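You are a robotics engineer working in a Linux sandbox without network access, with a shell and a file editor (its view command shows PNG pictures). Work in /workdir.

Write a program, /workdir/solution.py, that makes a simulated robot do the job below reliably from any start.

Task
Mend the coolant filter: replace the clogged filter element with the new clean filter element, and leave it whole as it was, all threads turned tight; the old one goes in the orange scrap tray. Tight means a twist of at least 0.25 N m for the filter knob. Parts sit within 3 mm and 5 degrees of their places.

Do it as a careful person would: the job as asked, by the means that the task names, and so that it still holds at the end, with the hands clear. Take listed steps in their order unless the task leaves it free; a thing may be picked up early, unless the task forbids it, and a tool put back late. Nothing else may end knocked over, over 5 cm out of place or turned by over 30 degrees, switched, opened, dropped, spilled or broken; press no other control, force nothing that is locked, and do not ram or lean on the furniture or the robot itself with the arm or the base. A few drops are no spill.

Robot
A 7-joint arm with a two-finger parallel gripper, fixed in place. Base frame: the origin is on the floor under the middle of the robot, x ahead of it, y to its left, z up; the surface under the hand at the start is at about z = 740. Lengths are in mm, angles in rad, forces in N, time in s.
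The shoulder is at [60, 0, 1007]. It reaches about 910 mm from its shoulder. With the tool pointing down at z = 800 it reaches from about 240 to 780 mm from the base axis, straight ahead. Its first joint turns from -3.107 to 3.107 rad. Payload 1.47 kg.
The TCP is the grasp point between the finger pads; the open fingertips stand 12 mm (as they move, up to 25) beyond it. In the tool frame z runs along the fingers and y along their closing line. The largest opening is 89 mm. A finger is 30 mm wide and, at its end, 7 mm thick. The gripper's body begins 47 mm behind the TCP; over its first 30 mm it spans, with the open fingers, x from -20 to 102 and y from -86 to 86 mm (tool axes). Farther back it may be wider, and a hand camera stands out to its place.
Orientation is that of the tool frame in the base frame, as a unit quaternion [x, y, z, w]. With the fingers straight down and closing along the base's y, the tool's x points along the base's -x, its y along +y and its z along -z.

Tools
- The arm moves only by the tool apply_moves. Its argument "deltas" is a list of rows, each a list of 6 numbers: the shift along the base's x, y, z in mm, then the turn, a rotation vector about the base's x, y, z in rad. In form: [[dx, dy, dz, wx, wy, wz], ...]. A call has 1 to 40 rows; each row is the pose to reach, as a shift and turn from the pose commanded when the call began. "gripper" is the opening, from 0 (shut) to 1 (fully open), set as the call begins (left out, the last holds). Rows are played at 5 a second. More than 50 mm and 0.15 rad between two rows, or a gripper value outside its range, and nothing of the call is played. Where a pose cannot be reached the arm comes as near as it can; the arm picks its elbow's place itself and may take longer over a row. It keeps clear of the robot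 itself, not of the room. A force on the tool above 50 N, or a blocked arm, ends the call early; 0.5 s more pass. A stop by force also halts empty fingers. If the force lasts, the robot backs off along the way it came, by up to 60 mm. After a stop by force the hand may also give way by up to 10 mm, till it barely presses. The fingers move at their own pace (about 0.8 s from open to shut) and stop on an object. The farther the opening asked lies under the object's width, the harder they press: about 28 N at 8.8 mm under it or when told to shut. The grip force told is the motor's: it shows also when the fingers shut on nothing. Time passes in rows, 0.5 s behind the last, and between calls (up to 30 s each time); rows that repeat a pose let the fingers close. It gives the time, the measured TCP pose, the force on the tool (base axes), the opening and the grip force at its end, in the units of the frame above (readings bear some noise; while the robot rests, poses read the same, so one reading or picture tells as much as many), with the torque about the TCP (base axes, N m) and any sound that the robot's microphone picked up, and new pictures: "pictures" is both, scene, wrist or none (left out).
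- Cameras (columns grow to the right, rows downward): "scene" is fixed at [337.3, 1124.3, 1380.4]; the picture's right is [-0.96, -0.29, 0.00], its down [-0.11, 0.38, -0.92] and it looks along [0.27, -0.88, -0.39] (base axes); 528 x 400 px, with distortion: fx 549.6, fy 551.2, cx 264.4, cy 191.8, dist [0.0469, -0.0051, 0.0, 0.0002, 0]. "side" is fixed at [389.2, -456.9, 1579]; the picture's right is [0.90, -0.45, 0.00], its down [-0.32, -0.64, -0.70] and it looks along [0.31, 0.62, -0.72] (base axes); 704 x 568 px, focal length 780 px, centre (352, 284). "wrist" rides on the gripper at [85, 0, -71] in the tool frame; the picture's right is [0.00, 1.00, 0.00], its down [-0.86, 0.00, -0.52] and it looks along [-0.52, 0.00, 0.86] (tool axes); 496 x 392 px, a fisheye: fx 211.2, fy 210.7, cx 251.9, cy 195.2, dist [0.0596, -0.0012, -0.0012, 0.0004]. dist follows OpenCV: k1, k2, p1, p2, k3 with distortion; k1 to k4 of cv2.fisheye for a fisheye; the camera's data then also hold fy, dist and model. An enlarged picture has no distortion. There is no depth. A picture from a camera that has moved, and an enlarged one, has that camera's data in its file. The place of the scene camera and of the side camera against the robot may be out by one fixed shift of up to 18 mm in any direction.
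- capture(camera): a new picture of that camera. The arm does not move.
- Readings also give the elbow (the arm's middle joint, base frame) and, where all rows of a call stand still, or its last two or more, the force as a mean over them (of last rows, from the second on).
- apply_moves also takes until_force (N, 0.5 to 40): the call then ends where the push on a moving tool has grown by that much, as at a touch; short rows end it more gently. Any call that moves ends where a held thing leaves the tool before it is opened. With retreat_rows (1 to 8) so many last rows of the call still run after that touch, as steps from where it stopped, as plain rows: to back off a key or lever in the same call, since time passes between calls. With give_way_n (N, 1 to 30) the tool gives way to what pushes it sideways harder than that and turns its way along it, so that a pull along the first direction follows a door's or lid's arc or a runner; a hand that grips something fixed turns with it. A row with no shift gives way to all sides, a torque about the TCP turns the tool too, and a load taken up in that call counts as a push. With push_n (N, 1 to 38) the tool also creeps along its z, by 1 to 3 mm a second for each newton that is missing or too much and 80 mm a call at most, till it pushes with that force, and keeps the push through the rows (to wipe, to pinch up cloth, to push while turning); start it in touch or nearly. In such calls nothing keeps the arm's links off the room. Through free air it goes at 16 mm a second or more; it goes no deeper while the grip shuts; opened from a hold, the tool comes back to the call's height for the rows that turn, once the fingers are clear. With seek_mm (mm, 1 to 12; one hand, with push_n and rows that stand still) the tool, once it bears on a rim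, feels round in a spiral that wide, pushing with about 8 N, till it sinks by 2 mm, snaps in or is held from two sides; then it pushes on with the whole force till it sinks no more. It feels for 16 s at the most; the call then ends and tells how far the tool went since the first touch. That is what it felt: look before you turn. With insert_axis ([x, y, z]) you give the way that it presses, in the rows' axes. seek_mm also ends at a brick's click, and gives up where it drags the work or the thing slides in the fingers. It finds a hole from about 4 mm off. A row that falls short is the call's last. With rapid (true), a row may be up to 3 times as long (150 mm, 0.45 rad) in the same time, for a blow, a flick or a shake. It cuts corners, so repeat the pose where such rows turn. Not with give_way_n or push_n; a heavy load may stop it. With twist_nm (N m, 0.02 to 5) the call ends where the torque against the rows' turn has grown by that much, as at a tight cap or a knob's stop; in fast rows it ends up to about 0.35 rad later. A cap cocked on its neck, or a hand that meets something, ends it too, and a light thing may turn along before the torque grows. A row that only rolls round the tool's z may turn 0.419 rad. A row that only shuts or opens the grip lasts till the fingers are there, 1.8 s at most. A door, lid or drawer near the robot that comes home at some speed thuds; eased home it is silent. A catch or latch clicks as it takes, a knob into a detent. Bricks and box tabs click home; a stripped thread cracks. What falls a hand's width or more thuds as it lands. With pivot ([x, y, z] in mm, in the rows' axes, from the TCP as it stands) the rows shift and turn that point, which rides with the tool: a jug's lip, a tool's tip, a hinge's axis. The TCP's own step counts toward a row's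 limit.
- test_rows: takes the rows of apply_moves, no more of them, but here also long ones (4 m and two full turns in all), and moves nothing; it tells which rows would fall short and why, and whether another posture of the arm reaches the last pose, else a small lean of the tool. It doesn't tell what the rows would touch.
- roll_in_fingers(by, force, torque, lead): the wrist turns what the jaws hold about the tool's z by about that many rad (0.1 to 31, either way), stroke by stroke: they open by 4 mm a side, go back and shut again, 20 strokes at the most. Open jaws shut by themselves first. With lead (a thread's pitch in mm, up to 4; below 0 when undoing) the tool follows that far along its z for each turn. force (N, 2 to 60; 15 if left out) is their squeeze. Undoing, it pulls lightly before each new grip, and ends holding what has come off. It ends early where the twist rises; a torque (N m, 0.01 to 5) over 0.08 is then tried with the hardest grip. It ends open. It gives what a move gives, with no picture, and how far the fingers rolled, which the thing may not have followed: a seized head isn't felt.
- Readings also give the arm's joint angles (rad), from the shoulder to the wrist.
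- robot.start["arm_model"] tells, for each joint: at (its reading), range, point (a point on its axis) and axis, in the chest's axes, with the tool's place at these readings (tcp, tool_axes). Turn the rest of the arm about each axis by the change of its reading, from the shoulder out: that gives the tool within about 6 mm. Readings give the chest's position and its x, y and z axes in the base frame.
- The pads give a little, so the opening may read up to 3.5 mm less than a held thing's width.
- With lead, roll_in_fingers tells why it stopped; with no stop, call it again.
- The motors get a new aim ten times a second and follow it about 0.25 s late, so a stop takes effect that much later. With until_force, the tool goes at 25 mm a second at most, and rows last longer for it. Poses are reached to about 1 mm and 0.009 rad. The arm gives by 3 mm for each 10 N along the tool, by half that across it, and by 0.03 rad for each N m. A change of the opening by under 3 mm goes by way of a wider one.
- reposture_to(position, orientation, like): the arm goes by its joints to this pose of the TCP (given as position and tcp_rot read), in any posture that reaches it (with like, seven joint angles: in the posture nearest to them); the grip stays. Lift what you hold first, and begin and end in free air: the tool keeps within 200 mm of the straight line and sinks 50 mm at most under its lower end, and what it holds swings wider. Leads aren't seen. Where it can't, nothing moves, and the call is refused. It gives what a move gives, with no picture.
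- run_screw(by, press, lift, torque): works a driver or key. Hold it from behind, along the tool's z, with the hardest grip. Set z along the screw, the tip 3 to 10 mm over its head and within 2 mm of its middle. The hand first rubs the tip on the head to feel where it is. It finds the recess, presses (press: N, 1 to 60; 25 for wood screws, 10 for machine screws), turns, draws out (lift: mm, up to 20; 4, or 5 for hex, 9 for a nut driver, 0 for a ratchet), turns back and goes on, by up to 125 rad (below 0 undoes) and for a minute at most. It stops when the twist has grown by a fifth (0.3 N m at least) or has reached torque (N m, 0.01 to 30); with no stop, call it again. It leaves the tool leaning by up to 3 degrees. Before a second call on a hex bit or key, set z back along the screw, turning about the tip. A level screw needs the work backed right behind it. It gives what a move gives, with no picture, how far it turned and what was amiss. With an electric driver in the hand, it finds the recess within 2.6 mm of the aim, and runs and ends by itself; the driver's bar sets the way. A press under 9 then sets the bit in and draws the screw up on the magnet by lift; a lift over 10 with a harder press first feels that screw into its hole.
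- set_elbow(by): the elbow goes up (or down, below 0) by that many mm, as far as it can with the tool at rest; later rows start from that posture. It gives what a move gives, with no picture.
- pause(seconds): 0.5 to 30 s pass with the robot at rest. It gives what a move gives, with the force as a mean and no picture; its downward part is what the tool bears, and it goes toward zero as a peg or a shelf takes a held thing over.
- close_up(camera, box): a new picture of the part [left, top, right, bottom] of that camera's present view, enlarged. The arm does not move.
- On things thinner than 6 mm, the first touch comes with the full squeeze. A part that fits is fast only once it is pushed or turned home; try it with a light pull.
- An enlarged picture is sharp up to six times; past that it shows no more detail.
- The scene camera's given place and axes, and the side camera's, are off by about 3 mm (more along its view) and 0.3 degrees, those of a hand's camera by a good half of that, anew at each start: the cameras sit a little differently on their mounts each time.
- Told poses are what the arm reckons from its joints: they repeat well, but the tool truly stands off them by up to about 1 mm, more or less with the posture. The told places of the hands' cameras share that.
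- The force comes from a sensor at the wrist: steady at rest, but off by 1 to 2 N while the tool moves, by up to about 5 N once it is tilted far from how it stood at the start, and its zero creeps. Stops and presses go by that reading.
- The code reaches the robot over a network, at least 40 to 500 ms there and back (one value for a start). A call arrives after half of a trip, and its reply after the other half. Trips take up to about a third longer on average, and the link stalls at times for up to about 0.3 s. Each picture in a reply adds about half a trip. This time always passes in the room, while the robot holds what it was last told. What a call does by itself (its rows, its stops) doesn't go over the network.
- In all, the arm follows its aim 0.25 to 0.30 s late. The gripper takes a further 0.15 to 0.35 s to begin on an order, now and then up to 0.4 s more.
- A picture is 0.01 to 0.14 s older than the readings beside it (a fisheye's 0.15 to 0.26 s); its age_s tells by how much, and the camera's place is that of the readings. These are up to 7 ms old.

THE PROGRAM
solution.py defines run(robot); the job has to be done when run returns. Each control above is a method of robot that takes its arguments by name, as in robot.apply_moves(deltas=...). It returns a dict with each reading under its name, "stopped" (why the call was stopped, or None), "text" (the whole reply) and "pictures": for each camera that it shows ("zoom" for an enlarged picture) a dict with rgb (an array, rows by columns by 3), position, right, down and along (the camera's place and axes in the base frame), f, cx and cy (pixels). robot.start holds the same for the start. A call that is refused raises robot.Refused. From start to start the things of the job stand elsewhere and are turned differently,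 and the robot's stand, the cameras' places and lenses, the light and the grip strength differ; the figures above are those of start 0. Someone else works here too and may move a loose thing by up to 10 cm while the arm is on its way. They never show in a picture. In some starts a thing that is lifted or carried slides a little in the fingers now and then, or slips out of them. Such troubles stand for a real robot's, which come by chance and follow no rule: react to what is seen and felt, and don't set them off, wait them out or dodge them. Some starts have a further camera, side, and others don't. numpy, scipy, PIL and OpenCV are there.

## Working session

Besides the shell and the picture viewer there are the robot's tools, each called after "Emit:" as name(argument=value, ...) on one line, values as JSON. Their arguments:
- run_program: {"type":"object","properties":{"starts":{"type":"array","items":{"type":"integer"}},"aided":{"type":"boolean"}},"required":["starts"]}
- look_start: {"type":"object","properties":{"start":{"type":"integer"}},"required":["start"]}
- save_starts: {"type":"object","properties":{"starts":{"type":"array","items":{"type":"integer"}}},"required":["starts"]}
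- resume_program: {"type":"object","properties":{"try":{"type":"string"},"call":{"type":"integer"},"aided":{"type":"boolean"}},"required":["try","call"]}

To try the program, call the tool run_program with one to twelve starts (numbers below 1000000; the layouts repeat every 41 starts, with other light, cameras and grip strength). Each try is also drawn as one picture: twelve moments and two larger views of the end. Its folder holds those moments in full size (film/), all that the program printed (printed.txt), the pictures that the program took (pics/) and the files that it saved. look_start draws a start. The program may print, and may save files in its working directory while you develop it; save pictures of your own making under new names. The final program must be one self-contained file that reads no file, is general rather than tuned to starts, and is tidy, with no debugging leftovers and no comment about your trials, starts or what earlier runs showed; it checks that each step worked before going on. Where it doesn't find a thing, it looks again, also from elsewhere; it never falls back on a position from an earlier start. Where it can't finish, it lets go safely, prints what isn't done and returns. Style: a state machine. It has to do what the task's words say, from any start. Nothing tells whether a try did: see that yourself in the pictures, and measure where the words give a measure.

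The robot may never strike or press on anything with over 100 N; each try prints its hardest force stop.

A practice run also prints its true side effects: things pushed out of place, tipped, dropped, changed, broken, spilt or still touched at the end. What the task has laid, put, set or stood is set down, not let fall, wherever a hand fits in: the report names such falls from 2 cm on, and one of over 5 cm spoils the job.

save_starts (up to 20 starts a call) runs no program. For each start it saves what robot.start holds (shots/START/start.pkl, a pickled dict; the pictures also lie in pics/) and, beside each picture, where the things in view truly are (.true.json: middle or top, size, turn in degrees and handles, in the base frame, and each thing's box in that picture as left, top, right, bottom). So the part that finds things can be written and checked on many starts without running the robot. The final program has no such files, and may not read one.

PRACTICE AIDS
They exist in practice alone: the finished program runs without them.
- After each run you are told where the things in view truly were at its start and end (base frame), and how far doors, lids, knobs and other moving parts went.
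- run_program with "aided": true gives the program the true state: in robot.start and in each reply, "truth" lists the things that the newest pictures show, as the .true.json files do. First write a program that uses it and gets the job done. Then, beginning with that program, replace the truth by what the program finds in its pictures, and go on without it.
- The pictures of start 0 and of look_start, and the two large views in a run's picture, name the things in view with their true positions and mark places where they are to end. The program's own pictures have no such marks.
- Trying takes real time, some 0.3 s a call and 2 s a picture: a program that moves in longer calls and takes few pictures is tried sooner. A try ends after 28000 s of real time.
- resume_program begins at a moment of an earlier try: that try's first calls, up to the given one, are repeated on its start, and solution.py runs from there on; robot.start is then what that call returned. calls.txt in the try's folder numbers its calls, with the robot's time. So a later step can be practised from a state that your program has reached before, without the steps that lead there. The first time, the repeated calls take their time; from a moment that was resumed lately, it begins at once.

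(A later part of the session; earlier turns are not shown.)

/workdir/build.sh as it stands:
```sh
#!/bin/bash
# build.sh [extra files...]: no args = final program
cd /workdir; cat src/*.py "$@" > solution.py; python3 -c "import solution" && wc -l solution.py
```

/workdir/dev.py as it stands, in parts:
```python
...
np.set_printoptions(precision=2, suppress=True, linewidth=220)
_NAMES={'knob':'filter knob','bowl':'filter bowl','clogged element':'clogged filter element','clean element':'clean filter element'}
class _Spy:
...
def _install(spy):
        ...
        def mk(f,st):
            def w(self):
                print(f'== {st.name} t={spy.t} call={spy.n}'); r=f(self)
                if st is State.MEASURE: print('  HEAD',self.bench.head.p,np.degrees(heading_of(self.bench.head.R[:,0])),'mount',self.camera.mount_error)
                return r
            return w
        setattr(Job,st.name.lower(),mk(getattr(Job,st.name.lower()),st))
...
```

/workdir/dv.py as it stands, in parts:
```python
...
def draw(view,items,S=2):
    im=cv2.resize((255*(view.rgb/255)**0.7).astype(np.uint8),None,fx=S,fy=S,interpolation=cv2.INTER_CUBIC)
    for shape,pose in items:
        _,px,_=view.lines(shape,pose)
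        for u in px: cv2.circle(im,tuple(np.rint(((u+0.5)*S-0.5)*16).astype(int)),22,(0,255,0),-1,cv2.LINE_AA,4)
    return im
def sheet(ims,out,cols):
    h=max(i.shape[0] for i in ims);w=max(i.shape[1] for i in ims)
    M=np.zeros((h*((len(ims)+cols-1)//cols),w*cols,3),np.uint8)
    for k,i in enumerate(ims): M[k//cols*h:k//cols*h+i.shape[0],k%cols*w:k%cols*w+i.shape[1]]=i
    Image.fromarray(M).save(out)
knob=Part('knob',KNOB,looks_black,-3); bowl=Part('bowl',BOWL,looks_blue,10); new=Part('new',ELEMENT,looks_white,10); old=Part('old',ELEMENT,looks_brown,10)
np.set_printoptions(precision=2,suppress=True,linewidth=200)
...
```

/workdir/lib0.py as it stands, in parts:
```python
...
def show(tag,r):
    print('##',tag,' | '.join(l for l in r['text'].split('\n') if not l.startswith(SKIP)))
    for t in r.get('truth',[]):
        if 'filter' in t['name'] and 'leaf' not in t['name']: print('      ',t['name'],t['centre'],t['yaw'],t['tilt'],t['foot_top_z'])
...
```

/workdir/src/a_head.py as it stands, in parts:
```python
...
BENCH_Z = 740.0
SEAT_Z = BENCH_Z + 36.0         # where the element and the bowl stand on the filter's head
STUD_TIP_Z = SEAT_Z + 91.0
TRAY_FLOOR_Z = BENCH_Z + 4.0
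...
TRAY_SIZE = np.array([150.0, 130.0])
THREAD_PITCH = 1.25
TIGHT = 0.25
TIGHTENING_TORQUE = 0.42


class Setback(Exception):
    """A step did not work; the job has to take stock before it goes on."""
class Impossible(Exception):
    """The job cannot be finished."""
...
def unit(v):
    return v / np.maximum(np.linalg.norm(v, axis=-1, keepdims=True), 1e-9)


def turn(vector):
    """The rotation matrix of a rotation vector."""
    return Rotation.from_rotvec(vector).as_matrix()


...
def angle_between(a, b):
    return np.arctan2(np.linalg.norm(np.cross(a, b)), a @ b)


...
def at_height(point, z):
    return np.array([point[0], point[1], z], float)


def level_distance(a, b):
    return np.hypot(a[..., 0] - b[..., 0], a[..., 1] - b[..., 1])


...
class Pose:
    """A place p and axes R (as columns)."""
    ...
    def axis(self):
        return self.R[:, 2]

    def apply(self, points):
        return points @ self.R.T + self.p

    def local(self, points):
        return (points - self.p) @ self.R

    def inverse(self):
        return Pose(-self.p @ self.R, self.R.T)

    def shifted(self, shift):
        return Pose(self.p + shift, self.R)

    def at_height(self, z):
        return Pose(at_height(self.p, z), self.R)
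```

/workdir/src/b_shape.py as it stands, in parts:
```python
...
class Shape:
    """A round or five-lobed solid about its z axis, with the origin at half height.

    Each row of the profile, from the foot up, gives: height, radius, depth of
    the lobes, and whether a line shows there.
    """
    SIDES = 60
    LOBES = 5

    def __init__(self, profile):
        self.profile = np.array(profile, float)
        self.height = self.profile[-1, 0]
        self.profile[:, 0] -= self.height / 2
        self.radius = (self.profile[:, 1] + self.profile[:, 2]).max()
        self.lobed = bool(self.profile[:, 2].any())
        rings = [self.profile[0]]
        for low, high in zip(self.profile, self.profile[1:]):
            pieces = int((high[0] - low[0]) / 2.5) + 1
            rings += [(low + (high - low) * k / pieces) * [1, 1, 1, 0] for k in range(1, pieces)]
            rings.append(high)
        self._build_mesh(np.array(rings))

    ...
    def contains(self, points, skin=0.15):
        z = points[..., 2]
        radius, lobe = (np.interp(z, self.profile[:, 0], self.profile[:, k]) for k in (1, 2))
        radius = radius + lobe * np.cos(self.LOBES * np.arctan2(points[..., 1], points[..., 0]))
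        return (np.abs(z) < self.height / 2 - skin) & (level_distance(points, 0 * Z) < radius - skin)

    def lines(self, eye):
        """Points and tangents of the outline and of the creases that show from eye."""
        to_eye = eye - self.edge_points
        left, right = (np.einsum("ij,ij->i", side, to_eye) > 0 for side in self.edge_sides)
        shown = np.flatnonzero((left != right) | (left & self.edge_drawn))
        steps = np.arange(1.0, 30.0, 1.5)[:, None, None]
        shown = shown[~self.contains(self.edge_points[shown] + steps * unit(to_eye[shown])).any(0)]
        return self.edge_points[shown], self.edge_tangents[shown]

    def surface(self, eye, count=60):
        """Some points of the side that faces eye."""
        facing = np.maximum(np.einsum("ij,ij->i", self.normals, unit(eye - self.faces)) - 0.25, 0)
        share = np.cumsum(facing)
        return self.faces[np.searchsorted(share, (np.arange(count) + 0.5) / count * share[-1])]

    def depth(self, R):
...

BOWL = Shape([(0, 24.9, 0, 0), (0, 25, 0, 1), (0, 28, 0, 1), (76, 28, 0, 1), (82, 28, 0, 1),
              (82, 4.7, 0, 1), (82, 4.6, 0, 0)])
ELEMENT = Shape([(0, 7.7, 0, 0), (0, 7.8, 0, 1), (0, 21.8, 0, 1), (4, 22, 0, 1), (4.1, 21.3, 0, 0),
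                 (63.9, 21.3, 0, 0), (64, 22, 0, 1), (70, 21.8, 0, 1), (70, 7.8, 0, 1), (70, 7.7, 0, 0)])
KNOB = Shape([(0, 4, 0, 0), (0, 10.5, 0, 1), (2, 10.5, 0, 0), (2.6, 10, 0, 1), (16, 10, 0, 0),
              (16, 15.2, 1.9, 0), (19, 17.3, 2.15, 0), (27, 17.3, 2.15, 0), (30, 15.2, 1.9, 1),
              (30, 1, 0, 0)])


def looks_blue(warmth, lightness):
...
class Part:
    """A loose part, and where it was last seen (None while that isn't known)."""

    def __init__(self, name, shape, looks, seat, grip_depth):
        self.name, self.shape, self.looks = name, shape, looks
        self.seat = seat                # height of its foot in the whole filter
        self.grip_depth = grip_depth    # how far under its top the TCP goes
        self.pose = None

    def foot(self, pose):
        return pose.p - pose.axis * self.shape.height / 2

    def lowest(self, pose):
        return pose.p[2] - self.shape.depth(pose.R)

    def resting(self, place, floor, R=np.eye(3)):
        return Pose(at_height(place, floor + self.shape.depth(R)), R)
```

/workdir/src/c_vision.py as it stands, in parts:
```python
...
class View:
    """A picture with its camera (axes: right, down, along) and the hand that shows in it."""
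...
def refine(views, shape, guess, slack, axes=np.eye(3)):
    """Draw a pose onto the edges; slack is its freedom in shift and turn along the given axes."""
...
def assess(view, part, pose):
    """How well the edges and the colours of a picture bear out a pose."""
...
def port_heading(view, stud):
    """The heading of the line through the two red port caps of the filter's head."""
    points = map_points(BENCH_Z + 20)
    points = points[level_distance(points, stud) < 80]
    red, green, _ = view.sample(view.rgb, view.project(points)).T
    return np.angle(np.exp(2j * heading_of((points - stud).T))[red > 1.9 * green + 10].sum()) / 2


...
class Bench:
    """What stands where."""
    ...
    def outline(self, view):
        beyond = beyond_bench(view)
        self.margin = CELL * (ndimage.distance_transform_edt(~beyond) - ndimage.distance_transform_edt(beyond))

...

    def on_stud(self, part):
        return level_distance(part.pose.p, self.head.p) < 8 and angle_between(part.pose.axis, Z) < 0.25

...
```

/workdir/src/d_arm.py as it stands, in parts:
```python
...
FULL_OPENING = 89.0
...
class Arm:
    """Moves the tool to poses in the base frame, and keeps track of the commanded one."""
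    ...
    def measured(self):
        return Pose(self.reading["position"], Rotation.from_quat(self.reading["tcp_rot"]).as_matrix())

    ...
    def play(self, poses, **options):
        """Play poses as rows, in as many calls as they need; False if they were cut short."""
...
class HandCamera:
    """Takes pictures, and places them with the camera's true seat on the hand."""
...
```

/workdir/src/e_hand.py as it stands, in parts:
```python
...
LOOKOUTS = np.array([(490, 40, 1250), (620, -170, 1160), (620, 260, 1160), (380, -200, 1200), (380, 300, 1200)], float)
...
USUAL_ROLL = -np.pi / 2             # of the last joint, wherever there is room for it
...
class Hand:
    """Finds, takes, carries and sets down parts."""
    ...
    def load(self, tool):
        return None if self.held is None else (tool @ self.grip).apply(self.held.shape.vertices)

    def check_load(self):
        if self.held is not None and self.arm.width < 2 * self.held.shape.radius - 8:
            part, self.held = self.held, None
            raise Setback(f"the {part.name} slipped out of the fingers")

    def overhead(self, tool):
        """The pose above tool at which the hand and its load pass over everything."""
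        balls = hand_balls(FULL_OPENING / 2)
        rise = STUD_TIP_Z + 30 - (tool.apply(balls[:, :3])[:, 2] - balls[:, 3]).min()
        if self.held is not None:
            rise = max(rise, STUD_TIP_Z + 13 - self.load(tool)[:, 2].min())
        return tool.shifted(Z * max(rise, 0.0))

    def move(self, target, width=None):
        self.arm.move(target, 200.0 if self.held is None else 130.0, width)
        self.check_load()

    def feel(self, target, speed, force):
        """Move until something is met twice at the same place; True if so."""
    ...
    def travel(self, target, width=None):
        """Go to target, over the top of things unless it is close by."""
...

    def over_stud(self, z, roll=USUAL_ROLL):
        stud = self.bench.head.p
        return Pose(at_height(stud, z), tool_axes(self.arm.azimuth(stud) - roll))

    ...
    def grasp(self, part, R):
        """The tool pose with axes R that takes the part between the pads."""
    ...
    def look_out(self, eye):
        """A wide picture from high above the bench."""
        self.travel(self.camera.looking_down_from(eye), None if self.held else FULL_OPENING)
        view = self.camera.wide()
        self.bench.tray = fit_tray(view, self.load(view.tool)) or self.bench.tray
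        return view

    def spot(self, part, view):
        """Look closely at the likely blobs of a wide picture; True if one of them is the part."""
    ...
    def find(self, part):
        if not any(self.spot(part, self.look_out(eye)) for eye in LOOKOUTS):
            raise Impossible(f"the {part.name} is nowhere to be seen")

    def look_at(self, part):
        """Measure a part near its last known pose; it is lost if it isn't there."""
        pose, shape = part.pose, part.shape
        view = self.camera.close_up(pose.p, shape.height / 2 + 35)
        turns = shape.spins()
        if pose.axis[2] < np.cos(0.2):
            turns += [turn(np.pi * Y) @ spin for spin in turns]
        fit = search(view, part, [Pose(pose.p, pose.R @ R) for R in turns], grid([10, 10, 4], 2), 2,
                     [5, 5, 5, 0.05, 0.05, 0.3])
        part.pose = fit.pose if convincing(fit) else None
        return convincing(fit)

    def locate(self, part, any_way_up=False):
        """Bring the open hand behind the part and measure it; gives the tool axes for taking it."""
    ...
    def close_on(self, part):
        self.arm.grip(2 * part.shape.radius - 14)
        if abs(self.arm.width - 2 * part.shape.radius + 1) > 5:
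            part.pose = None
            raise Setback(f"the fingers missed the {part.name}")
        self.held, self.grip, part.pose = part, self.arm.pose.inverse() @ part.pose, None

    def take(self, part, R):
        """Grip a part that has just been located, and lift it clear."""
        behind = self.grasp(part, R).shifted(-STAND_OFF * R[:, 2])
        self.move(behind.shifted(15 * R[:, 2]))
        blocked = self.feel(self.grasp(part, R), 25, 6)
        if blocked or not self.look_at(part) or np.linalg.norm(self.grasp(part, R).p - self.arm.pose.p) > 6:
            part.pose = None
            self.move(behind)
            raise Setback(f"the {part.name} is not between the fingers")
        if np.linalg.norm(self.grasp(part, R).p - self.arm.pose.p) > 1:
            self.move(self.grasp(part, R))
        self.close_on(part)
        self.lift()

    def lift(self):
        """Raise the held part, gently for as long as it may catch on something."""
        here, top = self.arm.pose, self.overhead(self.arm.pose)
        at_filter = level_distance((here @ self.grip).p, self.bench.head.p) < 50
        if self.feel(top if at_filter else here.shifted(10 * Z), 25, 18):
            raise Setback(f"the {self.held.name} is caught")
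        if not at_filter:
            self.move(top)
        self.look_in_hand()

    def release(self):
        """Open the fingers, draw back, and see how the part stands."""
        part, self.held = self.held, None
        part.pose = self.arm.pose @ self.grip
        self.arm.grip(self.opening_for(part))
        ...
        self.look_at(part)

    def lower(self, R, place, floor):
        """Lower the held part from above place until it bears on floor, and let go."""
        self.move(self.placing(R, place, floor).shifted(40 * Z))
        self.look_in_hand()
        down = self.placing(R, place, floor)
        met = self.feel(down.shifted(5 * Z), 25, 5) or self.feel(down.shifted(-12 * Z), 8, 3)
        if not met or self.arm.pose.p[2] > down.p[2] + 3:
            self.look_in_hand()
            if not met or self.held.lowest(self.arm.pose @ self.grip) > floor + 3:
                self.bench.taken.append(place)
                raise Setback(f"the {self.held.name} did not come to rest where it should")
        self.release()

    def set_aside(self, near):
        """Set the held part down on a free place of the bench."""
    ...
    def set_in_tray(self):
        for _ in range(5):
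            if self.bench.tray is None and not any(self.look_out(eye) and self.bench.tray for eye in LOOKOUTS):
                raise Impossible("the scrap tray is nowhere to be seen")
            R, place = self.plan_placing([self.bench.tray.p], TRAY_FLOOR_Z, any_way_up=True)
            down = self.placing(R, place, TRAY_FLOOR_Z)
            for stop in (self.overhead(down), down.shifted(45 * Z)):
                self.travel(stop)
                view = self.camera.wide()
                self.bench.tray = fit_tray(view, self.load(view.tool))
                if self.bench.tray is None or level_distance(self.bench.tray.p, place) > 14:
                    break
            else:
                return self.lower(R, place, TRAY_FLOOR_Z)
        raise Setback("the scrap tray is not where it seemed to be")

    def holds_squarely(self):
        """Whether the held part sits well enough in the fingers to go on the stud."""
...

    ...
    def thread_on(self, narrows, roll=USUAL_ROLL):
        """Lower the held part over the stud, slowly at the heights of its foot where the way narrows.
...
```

View /workdir/start0/pics/000_side.png

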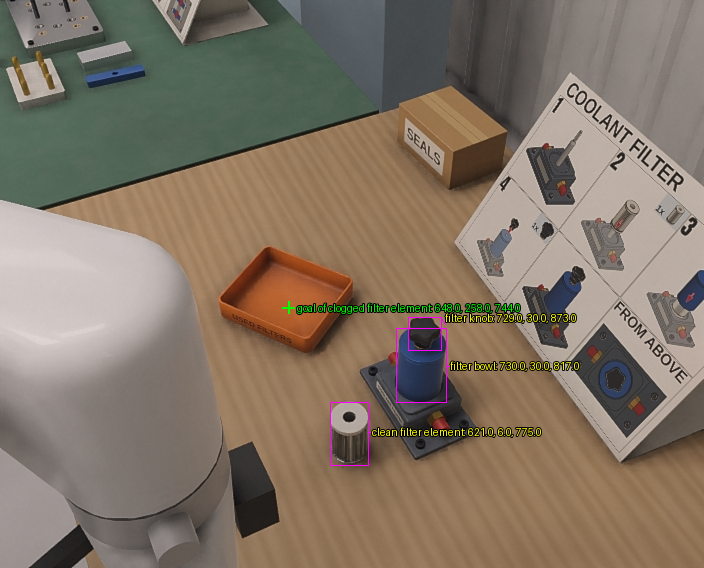

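```bash
cd /workdir && python3 - <<'EOF'
import re
def sub(path, old, new, count=1):
    s=open(path).read()
    assert s.count(old)>=1, (path, old)
    open(path,'w').write(s.replace(old,new,count))

# ---- shapes: a bowl that is partly hidden by the knob
p='src/b_shape.py'
sub(p,'''    the lobes, and whether a line shows there.
    """''','''    the lobes, and whether a line shows there.  A cover is a second shape that
    stands on its top and hides some of it.
    """''')
sub(p,'''    def __init__(self, profile):
        self.profile = np.array(profile, float)''','''    def __init__(self, profile, cover=None):
        self.profile, self.cover = np.array(profile, float), cover''')
sub(p,'''    def lines(self, eye):''','''    def hides(self, points, eye):
        rays = points + np.arange(1.0, 36.0, 1.5)[:, None, None] * unit(eye - points)
        hidden = self.contains(rays)
        if self.cover is not None:
            hidden |= self.cover.contains(rays - Z * (self.height + self.cover.height) / 2, skin=-2.0)
        return hidden.any(0)

    def lines(self, eye):''')
sub(p,'''        steps = np.arange(1.0, 30.0, 1.5)[:, None, None]
        shown = shown[~self.contains(self.edge_points[shown] + steps * unit(to_eye[shown])).any(0)]
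''','''        shown = shown[~self.hides(self.edge_points[shown], eye)]
''')
sub(p,'''        return self.faces[np.searchsorted(share, (np.arange(count) + 0.5) / count * share[-1])]
''','''        points = self.faces[np.searchsorted(share, (np.arange(count) + 0.5) / count * share[-1])]
        return points if self.cover is None else points[~self.hides(points, eye)]
''')
sub(p,'''BOWL = Shape([(0, 24.9, 0, 0), (0, 25, 0, 1), (0, 28, 0, 1), (76, 28, 0, 1), (82, 28, 0, 1),
              (82, 4.7, 0, 1), (82, 4.6, 0, 0)])
''','''BOWL_PROFILE = [(0, 24.9, 0, 0), (0, 25, 0, 1), (0, 28, 0, 1), (76, 28, 0, 1), (82, 28, 0, 1),
                (82, 4.7, 0, 1), (82, 4.6, 0, 0)]
BOWL = Shape(BOWL_PROFILE)
''')
sub(p,'''              (30, 1, 0, 0)])
''','''              (30, 1, 0, 0)])
BOWL_UNDER_KNOB = Shape(BOWL_PROFILE, cover=KNOB)
''')
sub(p,"def __init__(self, name, shape, looks, seat, grip_depth):","def __init__(self, name, shape, looks, seat=SEAT_Z, grip_depth=10.0):")

p='src/e_hand.py'
sub(p,'''        blocked = self.feel(self.grasp(part, R), 25, 6)
        if blocked or not self.look_at(part) or np.linalg.norm(self.grasp(part, R).p - self.arm.pose.p) > 6:
            part.pose = None
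            self.move(behind)
            raise Setback(f"the {part.name} is not between the fingers")
        if np.linalg.norm(self.grasp(part, R).p - self.arm.pose.p) > 1:
            self.move(self.grasp(part, R))
''','''        blocked = self.feel(self.grasp(part, R), 25, 6)
        if blocked:
            self.move(self.arm.pose.shifted(-5 * R[:, 2]))
        miss = np.linalg.norm(self.grasp(part, R).p - self.arm.pose.p) if self.look_at(part) else np.inf
        if miss > (0.6 * part.shape.radius if blocked else 6):
            part.pose = None
            self.move(behind)
            raise Setback(f"the {part.name} is not between the fingers")
        if miss > 1 and not blocked:
            self.move(self.grasp(part, R))
''')
sub(p,'''            raise Setback(f"the {self.held.name} is caught")
''','''            name = self.held.name
            self.let_go()
            raise Setback(f"the {name} is caught")
''')
sub(p,'''    def lower(self, R, place, floor):''','''    def let_go(self):
        """Rest the held part on whatever is under it, and release it."""
        self.feel(self.arm.pose.at_height(BENCH_Z), 20, 6)
        self.release()

    def lower(self, R, place, floor):''')
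sub(p,'''            if self.bench.tray is None and not any(self.look_out(eye) and self.bench.tray for eye in LOOKOUTS):
                raise Impossible("the scrap tray is nowhere to be seen")
''','''            if self.bench.tray is None:
                self.find_tray()
''')
sub(p,'''    def look_at(self, part):''','''    def find_tray(self):
        for eye in LOOKOUTS:
            self.look_out(eye)
            if self.bench.tray is not None:
                return
        raise Impossible("the scrap tray is nowhere to be seen")

    def look_at(self, part):''')
s=open(p).read()
s+='''
    # ---- turning

    def twist(self, angle, step, torque, **options):
        """Turn the held part clockwise about the stud; True if it resisted with that torque."""
        stud = self.bench.head.p
        start = self.arm.pose.shifted(-stud)
        poses = [Pose(stud, turn(-a * Z)) @ start for a in np.arange(step, angle + step / 2, step)]
        resisted = not self.arm.play(poses, twist_nm=torque, **options)
        self.check_load()
        return resisted

    def tug(self):
        """Pull lightly at the held part; True if it stays where it is."""
        height = self.arm.measured.p[2]
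        resisted = self.arm.feel(self.arm.pose.shifted(16 * Z), 6, 12)
        self.check_load()
        return resisted and self.arm.measured.p[2] < height + 3
'''
s=s.replace("[2]\n\n\n    # ---- turning","[2]\n\n    # ---- turning")
open(p,'w').write(s+"\n")
EOF
cat > src/f_job.py <<'EOF'

# ------------------------------------------------------------- state machine

class State(Enum):
    SURVEY = "find the filter, the clean element and the tray"
    MEASURE = "measure where the stud is"
    REMOVE_KNOB = "unscrew the knob and set it aside"
    REMOVE_BOWL = "lift off the bowl"
    SCRAP_ELEMENT = "put the clogged element in the scrap tray"
    FIT_ELEMENT = "fit the clean element"
    FIT_BOWL = "put the bowl back"
    START_KNOB = "start the knob on its thread"
    SCREW_KNOB = "screw the knob down"
    TRY_KNOB = "make sure that the knob is tight"
    INSPECT = "look the work over"
    RECOVER = "get clear after a setback"
    GIVE_UP = "set down what is held"
    LET_GO = "let go and draw the hand back"
    DONE = "done"


STEPS = list(State)[:list(State).index(State.RECOVER)]
TRIES_PER_STEP = 8


class Job:
    """Each state is a method that checks its own result and returns the next state."""

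    def __init__(self, robot):
        self.whole = Part("filter", BOWL_UNDER_KNOB, looks_blue)
        self.knob = Part("knob", KNOB, looks_black, SEAT_Z + BOWL.height, grip_depth=-3.0)
        self.bowl = Part("bowl", BOWL, looks_blue)
        self.clogged = Part("clogged element", ELEMENT, looks_brown)
        self.clean = Part("clean element", ELEMENT, looks_white)
        self.bench = Bench([self.knob, self.bowl, self.clogged, self.clean])
        self.arm = Arm(robot)
        self.camera = HandCamera(robot, self.arm)
        self.hand = Hand(self.arm, self.camera, self.bench)
        self.step = State.SURVEY    # where the job goes on after a setback
        self.setbacks = Counter()
        self.tight = False

    def run(self):
        state = State.SURVEY
        while state is not State.DONE:
            if state in STEPS:
                self.step = state
            try:
                state = getattr(self, state.name.lower())()
            except Exception as trouble:
                print(f"Could not {state.value}: {trouble}")
                state = self.after_trouble(state, trouble)

    def after_trouble(self, state, trouble):
        if state is State.LET_GO:
            return State.DONE
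        if state is State.GIVE_UP:
            return State.LET_GO
        self.setbacks[self.step] += 1
        if isinstance(trouble, Impossible) or self.setbacks[self.step] >= TRIES_PER_STEP:
            return State.GIVE_UP
        return State.RECOVER

    def go_back(self, step, reason):
        self.step = step
        raise Setback(reason)

    # ---- taking the filter apart

    def survey(self):
        for eye in LOOKOUTS:
            view = self.hand.look_out(eye)
            if self.bench.margin is None:
                self.bench.outline(view)
            if self.whole.pose is None and self.hand.spot(self.whole, view):
                stud = at_height(self.whole.pose.p, BENCH_Z)
                self.bench.head = Pose(stud, turn(port_heading(view, stud) * Z))
            if self.clean.pose is None:
                self.hand.spot(self.clean, view)
            if None not in (self.whole.pose, self.clean.pose, self.bench.tray):
                return State.MEASURE
        raise Impossible("one of them is nowhere to be seen")

    def measure(self):
        """Look at the bowl from all round: that tells both its axis and how the camera sits on the hand."""
        top = self.knob.seat
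        equations, sightings = [], []
        for roll in (2.4, 0.8, -0.8, -2.4, USUAL_ROLL):
            self.hand.travel(self.hand.over_stud(top + 70, roll), FULL_OPENING)
            if not self.hand.look_at(self.whole):
                self.go_back(State.SURVEY, "the filter is not where it seemed to be")
            equations.append(np.c_[X, Y, -self.arm.pose.R])
            sightings.append(self.whole.pose.apply(Z * BOWL.height / 2) - top * Z)
        solution = np.linalg.lstsq(np.vstack(equations), np.concatenate(sightings), rcond=None)[0]
        self.bench.head = Pose(at_height(solution, BENCH_Z), self.bench.head.R)
        self.camera.mount_error += solution[2:]
        for part in (self.knob, self.bowl, self.clogged):
            part.pose = part.resting(self.bench.head.p, part.seat)
        return State.REMOVE_KNOB

    def remove_knob(self):
        self.unscrew_knob()
        self.clear_away(self.knob)
        return State.REMOVE_BOWL

    def remove_bowl(self):
        self.clear_away(self.bowl)
        return State.SCRAP_ELEMENT

    def scrap_element(self):
        hand, part = self.hand, self.clogged
        if hand.held is None:
            hand.take(part, hand.locate(part, any_way_up=True))
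        hand.set_in_tray()
        if not self.bench.in_tray(part):
            raise Setback("the clogged element is not in the tray")
        return State.INSPECT if self.tight else State.FIT_ELEMENT

    # ---- putting it together

    def fit_element(self):
        self.fit(self.clean, [STUD_TIP_Z, STUD_TIP_Z - 30, SEAT_Z])
        return State.FIT_BOWL

    def fit_bowl(self):
        self.fit(self.bowl, [SEAT_Z + ELEMENT.height, SEAT_Z + 13, SEAT_Z + 6, SEAT_Z])
        return State.START_KNOB

    def start_knob(self):
        """Set the knob on the stud, give it most of a turn under a light push, and try it with a pull."""
        hand = self.hand
        self.unscrew_knob()
        self.hold_squarely(self.knob)
        hand.thread_on([STUD_TIP_Z - 2], roll=-2.5)
        self.arm.play([self.arm.pose] * 3, push_n=5)
        if any(hand.twist(2.5, 0.125, 0.2, push_n=5) for _ in range(2)):
            raise Setback("the knob binds on the stud")
        if not hand.tug():
            raise Setback("the knob's thread has not caught")
        hand.release()
        return State.SCREW_KNOB

    def screw_knob(self):
        stopped = False
        for _ in range(8):
            self.hand.locate(self.knob)
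            if stopped and self.bench.seated(self.knob):
                return State.TRY_KNOB
            if stopped or not self.bench.on_stud(self.knob):
                break
            stopped = bool(self.spin_knob(31, TIGHTENING_TORQUE)) or self.bench.seated(self.knob)
        self.go_back(State.START_KNOB, "the knob does not run down to the bowl")

    def try_knob(self):
        self.hand.locate(self.knob)
        self.straddle_knob()
        self.hand.close_on(self.knob)
        resisted = self.hand.twist(0.6, 0.015, PROOF_TORQUE)
        self.hand.release()
        self.tight = resisted and self.bench.seated(self.knob)
        if not self.tight:
            self.go_back(State.SCREW_KNOB, "the knob still turns")
        return State.INSPECT

    def inspect(self):
        self.hand.find(self.clogged)
        if not self.bench.in_tray(self.clogged):
            self.go_back(State.SCRAP_ELEMENT, "the clogged element is no longer in the tray")
        print(f"Done: the clean element is in, the knob holds {PROOF_TORQUE} N m, the old element is in the tray.")
        return State.DONE

    # ---- when a step fails

    def recover(self):
        self.arm.play([self.arm.pose] * 3)
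        self.hand.check_load()
        if self.hand.held is None:
            self.hand.withdraw()
        else:
            self.hand.lift()
        return self.step

    def give_up(self):
        print("Not done: " + "; ".join(step.value for step in STEPS[STEPS.index(self.step):]))
        if self.hand.held is not None:
            self.hand.set_aside(self.arm.pose.p)
        return State.LET_GO

    def let_go(self):
        if self.hand.held is not None:
            self.hand.let_go()
        self.hand.withdraw()
        return State.DONE

    # ---- shared by several states

    def straddle_knob(self):
        """Bring the open fingers round the knob, with the tool on the stud's axis."""
        z = self.knob.pose.p[2] + KNOB.height / 2 - self.knob.grip_depth
        self.hand.move(self.hand.over_stud(z + 30))
        if self.hand.feel(self.hand.over_stud(z), 25, 6):
            raise Setback("the fingers do not get round the knob")

    def spin_knob(self, by, torque):
        """Run the knob along its thread for a while; gives the reason if it stopped early."""
        self.straddle_knob()
        grip = self.arm.pose.inverse() @ self.knob.pose
        reason = self.arm.roll(by, torque)
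        self.knob.pose = self.arm.pose @ grip
        return reason

    def unscrew_knob(self):
        """If the knob is on the stud, turn it off and lift it."""
        hand, knob = self.hand, self.knob
        for _ in range(8):
            if hand.held is None and (knob.pose is None or self.bench.on_stud(knob)):
                hand.locate(knob)
            if not self.bench.on_stud(knob):
                return
            if "come off" in self.spin_knob(-31, LOOSENING_TORQUE):
                hand.close_on(knob)
                hand.lift()
        raise Setback("the knob does not come off")

    def clear_away(self, part):
        """See to it that a part is on the bench, well away from the filter."""
        hand = self.hand
        for _ in range(3):
            if hand.held is None:
                if part.pose is None:
                    hand.find(part)
                if level_distance(part.pose.p, self.bench.head.p) > 75:
                    return
                hand.take(part, hand.locate(part))
            hand.set_aside(self.bench.head.p)
        raise Setback(f"the {part.name} is still at the filter")

    def hold_squarely(self, part):
        """Take a part, and set it down for a new grip until it hangs straight in the fingers."""
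        hand = self.hand
        for _ in range(6):
            if hand.held is None:
                hand.take(part, hand.locate(part))
            if hand.holds_squarely():
                return
            hand.set_aside(540 * unit(at_height(self.arm.pose.p, 0)))
        raise Setback(f"cannot get a straight grip on the {part.name}")

    def fit(self, part, narrows):
        hand = self.hand
        if hand.held is None and (part.pose is None or self.bench.on_stud(part)):
            hand.locate(part)
            if self.bench.seated(part):
                return
        self.hold_squarely(part)
        hand.thread_on(narrows)
        hand.release()
        if not self.bench.seated(part):
            raise Setback(f"the {part.name} is not on its seat")


def run(robot):
    Job(robot).run()
EOF
python3 - <<'EOF'
def sub(path, old, new, count=1):
    s=open(path).read()
    assert s.count(old)>=1, (path, old)
    open(path,'w').write(s.replace(old,new,count))
import os; os.chdir('/workdir')
sub('src/a_head.py','''TIGHT = 0.25
TIGHTENING_TORQUE = 0.42
''','''LOOSENING_TORQUE = 1.0
TIGHTENING_TORQUE = 0.42
PROOF_TORQUE = 0.35             # the 0.25 N m that count as tight, and a margin
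''')
p='src/c_vision.py'
s=open(p).read()
i=s.index("    def on_stud(self, part):")
s=s[:i]+'''    def on_stud(self, part, within=8.0, lean=0.25):
        return (part.pose is not None and level_distance(part.pose.p, self.head.p) < within
                and angle_between(part.pose.axis, Z) < lean)

    def seated(self, part):
        return self.on_stud(part, 2.8, np.radians(4)) and abs(part.foot(part.pose)[2] - part.seat) < 2.0

    def in_tray(self, part):
        return (part.pose is not None and part.lowest(part.pose) < TRAY_FLOOR_Z + 5
                and (np.abs(self.tray.local(part.pose.p)[:2]) < TRAY_SIZE / 2 - 15).all())

'''
open(p,'w').write(s)
sub('src/e_hand.py','''    def over_stud(self, z''','''    def withdraw(self):
        """Open the empty fingers, and raise the hand gently above everything."""
        if self.arm.width < 60:
            self.arm.grip(self.arm.width + 30)
        self.feel(self.overhead(self.arm.pose), 25, 15)

    def over_stud(self, z''')
sub('dev.py',"_NAMES={","_NAMES={'filter':'filter bowl',")
sub('dv.py',"knob=Part('knob',KNOB,looks_black,-3); bowl=Part('bowl',BOWL,looks_blue,10); new=Part('new',ELEMENT,looks_white,10); old=Part('old',ELEMENT,looks_brown,10)",
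 "knob=Part('knob',KNOB,looks_black,858,-3); bowl=Part('bowl',BOWL,looks_blue); whole=Part('filter',BOWL_UNDER_KNOB,looks_blue); new=Part('clean element',ELEMENT,looks_white); old=Part('clogged element',ELEMENT,looks_brown)\nPARTS={p.name:p for p in (knob,bowl,whole,new,old)}")
sub('dev.py',"print(f'== {st.name} t={spy.t} call={spy.n}'); r=f(self)","""print(f'== {st.name} t={spy.t} call={spy.n}')
                try: r=f(self)
                except (Setback,Impossible): raise
                except Exception: print(_tb.format_exc()); raise""")
open('dv.py','a').write('''

import pickle,os
class Run:
    def __init__(s,n):
        s.dir=glob.glob('/workdir/runs/%03d_*'%n)[0]; s.views,s.fits=pickle.load(open(s.dir+'/log.pkl','rb')); s._p=None
    def view(s,i):
        if s._p is None:
            s._p={int(np.array(Image.open(f).convert('RGB')).sum()):f for f in glob.glob(s.dir+'/pics/*.png')}
        d=s.views[i]; pic=dict(d['pic']); pic['rgb']=np.array(Image.open(s._p[d['sum']]).convert('RGB'))
        b=next(v['bench'] for v in s.views if v['bench'] is not None)
        v=View(pic,Pose(*d['camera']),Pose(*d['tool']),d['width'],b); v.d=d; v.file=s._p[d['sum']]; return v
    def at(s,call): return s.view(next(i for i,d in enumerate(s.views) if d['call']==call))
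''')
EOF
cat > show.py <<'EOF'
# show.py run out call call ... : the fits drawn on the pictures of these calls
import sys; from dv import *
r=Run(int(sys.argv[1])); ims=[]
for c in map(int,sys.argv[3:]):
    v=r.at(c); fs=[f for f in r.fits if f['call']==c]
    fs=sorted(fs,key=lambda f:-f['sup']-.4*f['col'])[:1]
    im=draw(v,[(PARTS[f['part']].shape,Pose(f['p'],f['R'])) for f in fs],2)
    k=560/im.shape[1]; im=cv2.resize(im,None,fx=k,fy=k,interpolation=cv2.INTER_AREA)
    cv2.putText(im,f"{c} "+' '.join(f"{f['part']} {f['sup']:.2f} {f['col']:.2f}" for f in fs),(4,16),0,0.55,(255,255,0),1); ims.append(im)
sheet(ims,sys.argv[2],min(3,len(ims)))
EOF
cat > t2.py <<'EOF'
from dv import *
r=Run(8)
for f in r.fits:
    if f['call']<=16 and f['part']=='bowl':
        v=r.view(f['view']); P=Pose(f['p'],f['R'])
        a=assess(v,whole,refine([v],whole.shape,P,[5,5,5,.05,.05,.3])); print(f['call'],round(f['sup'],2),round(f['col'],2),'->',round(a.support,2),round(a.colour,2),a.pose.p-P.p)
EOF
./build.sh dev.py && python3 t2.py && python3 show.py 8 v/a.png 4 10 49 65 91 141
```

```text
1485 solution.py
4 0.57 0.68 -> 0.74 0.96 [ 0.02  0.01 -0.  ]
4 0.37 0.89 -> 0.52 0.76 [ 1.51  0.61 -3.12]
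5 0.46 0.4 -> 0.28 0.39 [ 0.29 -1.01 -1.04]
5 0.31 0.87 -> 0.44 0.2 [ 0.74  0.47 -0.91]
8 0.69 0.34 -> 0.91 0.89 [-0.04 -0.03  0.41]
10 0.65 0.28 -> 0.9 0.7 [ 0.12 -0.13 -1.32]
12 0.68 0.37 -> 0.91 0.94 [0.  0.  0.1]
14 0.66 0.36 -> 0.87 1.0 [-0.01  0.05  0.1 ]
16 0.68 0.39 -> 0.92 0.99 [-0.01  0.03  0.11]
```

View /workdir/v/a.png

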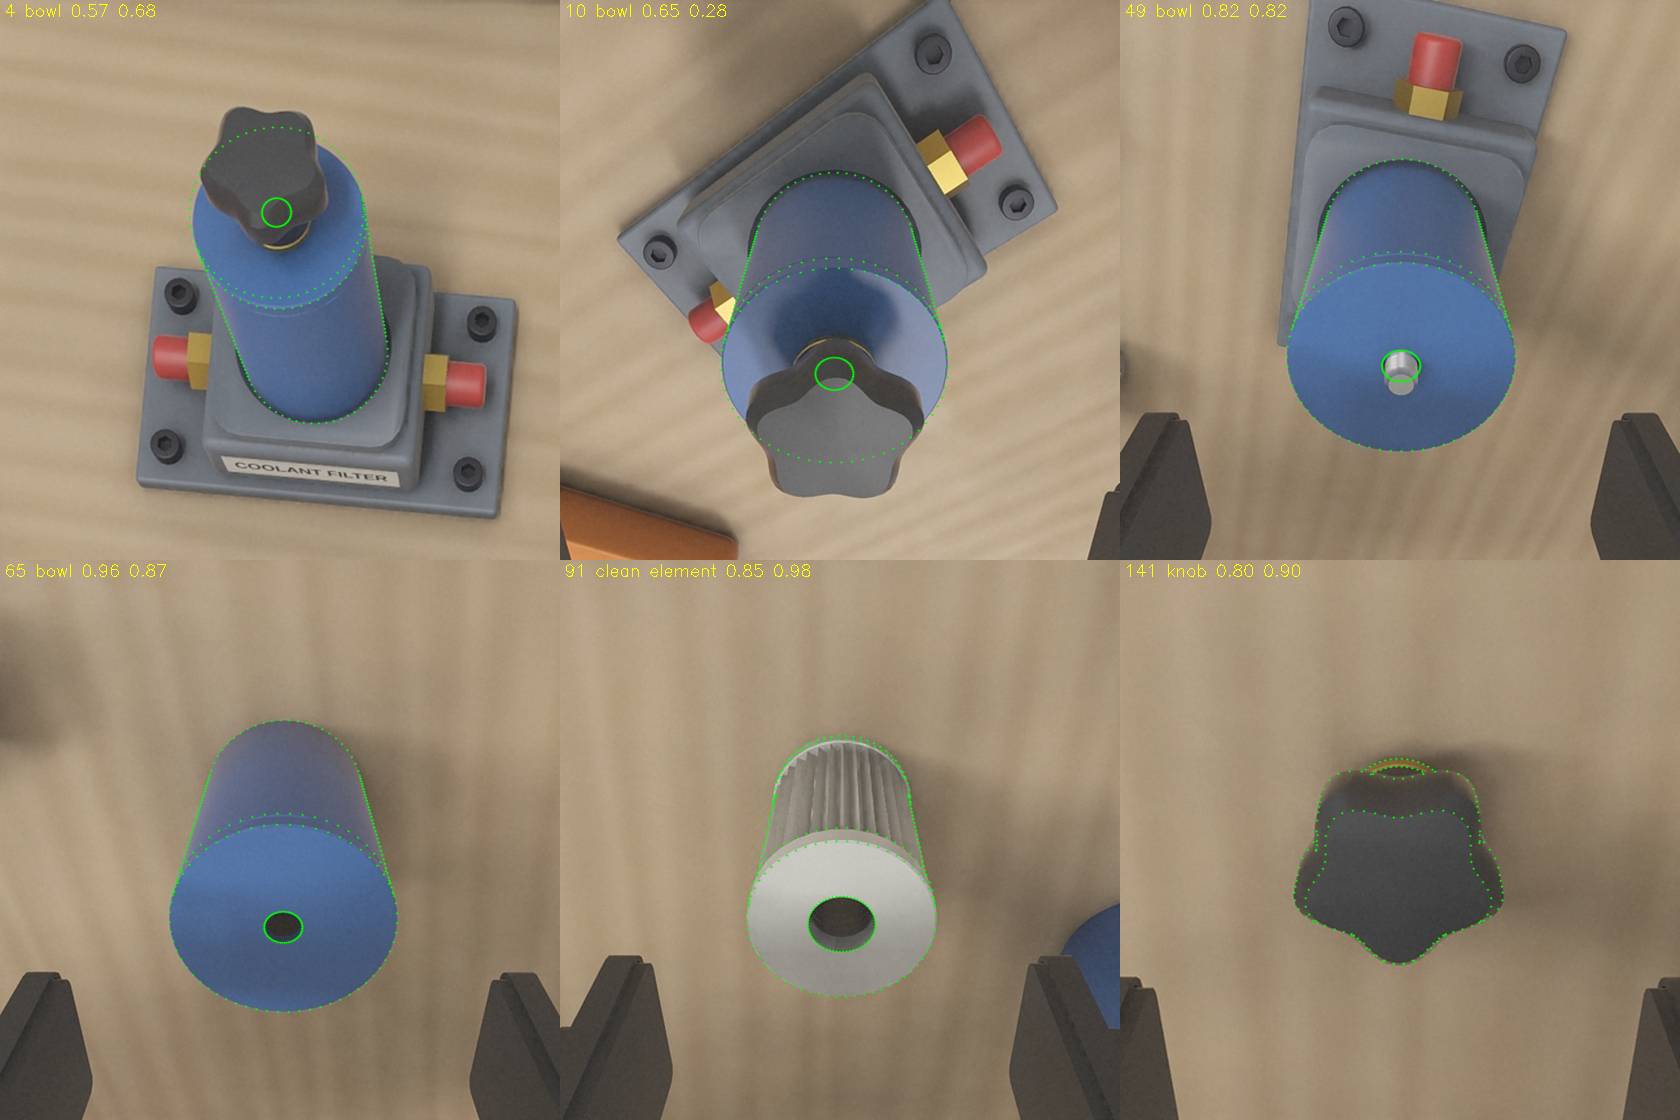

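Emit:
run_program(starts=[1,4,16], aided=true)

```text
start 1: the program ran to its end; ended at 671 s after 190 calls; force stops 0; side effects: none; picture: runs/009_start1/film.png
truly, at the start (base frame, mm): clean filter element middle [591.0, 26.0, 775.0], turned 129.0 degrees; filter bowl middle [730.0, 130.0, 817.0], turned -90.0 degrees; filter knob middle [729.0, 130.0, 873.0], turned -90.0 degrees; orange scrap tray top [629.0, 367.0, 744.0], turned -58.0 degrees
truly, at the end (base frame, mm): clean filter element middle [731.0, 130.0, 811.0], turned 144.0 degrees; filter bowl middle [730.0, 131.0, 817.0], turned -94.0 degrees; filter knob middle [730.0, 129.0, 873.0], turned -20.0 degrees; clogged filter element middle [628.0, 361.0, 779.0], turned -72.0 degrees; orange scrap tray top [629.0, 367.0, 744.0], turned -58.0 degrees
                                                                                                                                                                                                                                                                                                                                                                                                                                                                                                                                                                                                                                                                                                                                                                                                                                                                                                                                                                                                                                                                                                                                                                                                                                                                                                                                                                                                                                                                                                                                                                                    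                                                                                                                                                                                                                                                                                                                                                                                                                                                                                                                                                                                                                                                                                                                                                                                                                                                                                                                                                                                                
END INSPECT {}

start 4: the program ran to its end; ended at 656 s after 190 calls; force stops 0; side effects: none; picture: runs/009_start4/film.png
truly, at the start (base frame, mm): clean filter element middle [750.0, -208.0, 775.0], turned 173.0 degrees; filter bowl middle [730.0, 30.0, 817.0], turned -90.0 degrees; filter knob middle [729.0, 30.0, 873.0], turned -90.0 degrees; orange scrap tray top [595.0, 271.0, 744.0], turned -126.0 degrees
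truly, at the end (base frame, mm): clean filter element middle [731.0, 30.0, 811.0], turned -136.0 degrees; filter bowl middle [730.0, 31.0, 817.0], turned -94.0 degrees; filter knob middle [729.0, 29.0, 873.0], turned -28.0 degrees; clogged filter element middle [591.0, 265.0, 779.0], turned -63.0 degrees; orange scrap tray top [595.0, 271.0, 744.0], turned -126.0 degrees
                                                                                                                                                                                                                                                                                                                                                                                                                                                                                                                                                                                                                                                                                                                                                                                                                                                                                                                                                                                                                                                                                                                                                                                                                                                                                                                                                                                                                                                                                                                                                                                                                                                                                                                                                                                                                                                                                                                                                                                                                                                                                                       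                                                                                                                                                                                                                                                                                                                                                                                                                                                                             
END INSPECT {}

start 16: the program ran to its end; ended at 669 s after 225 calls; force stops 0; side effects: none; picture: runs/009_start16/film.png
truly, at the start (base frame, mm): clean filter element middle [814.0, -49.0, 775.0], turned -139.0 degrees; filter bowl middle [680.0, -20.0, 817.0], turned -90.0 degrees; filter knob middle [679.0, -20.0, 873.0], turned -90.0 degrees; orange scrap tray top [556.0, 201.0, 744.0], turned -128.0 degrees
truly, at the end (base frame, mm): clean filter element middle [680.0, -19.0, 811.0], turned -87.0 degrees; filter bowl middle [680.0, -20.0, 817.0], turned -78.0 degrees; filter knob middle [679.0, -21.0, 873.0], turned -34.0 degrees; clogged filter element middle [551.0, 188.0, 779.0], turned -58.0 degrees; orange scrap tray top [556.0, 201.0, 744.0], turned -128.0 degrees; scrap tray middle [556.0, 201.0, 757.0], turned -128.0 degrees
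                                                                                                                                                                                                                                                                                                                                                                                                                                                                                                                                                                                                                                                                                                                                                                                                                                                                                                                                                                                                                                                                                                                                                                                                                                                                                                                                                                                                                                                                                                                                                                                                                                                                                                                                                                                                                                                                                                                                                                                                                                                                                                                                                                                                                                                                                                                                                                                                                                                                                                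                                                                                    
END INSPECT {}
```

```bash
ls /workdir/runs
```

```text
002_start0
003_start0
004_start0
005_start0
006_start0
007_start4
008_start1
009_start1
009_start16
009_start4
```

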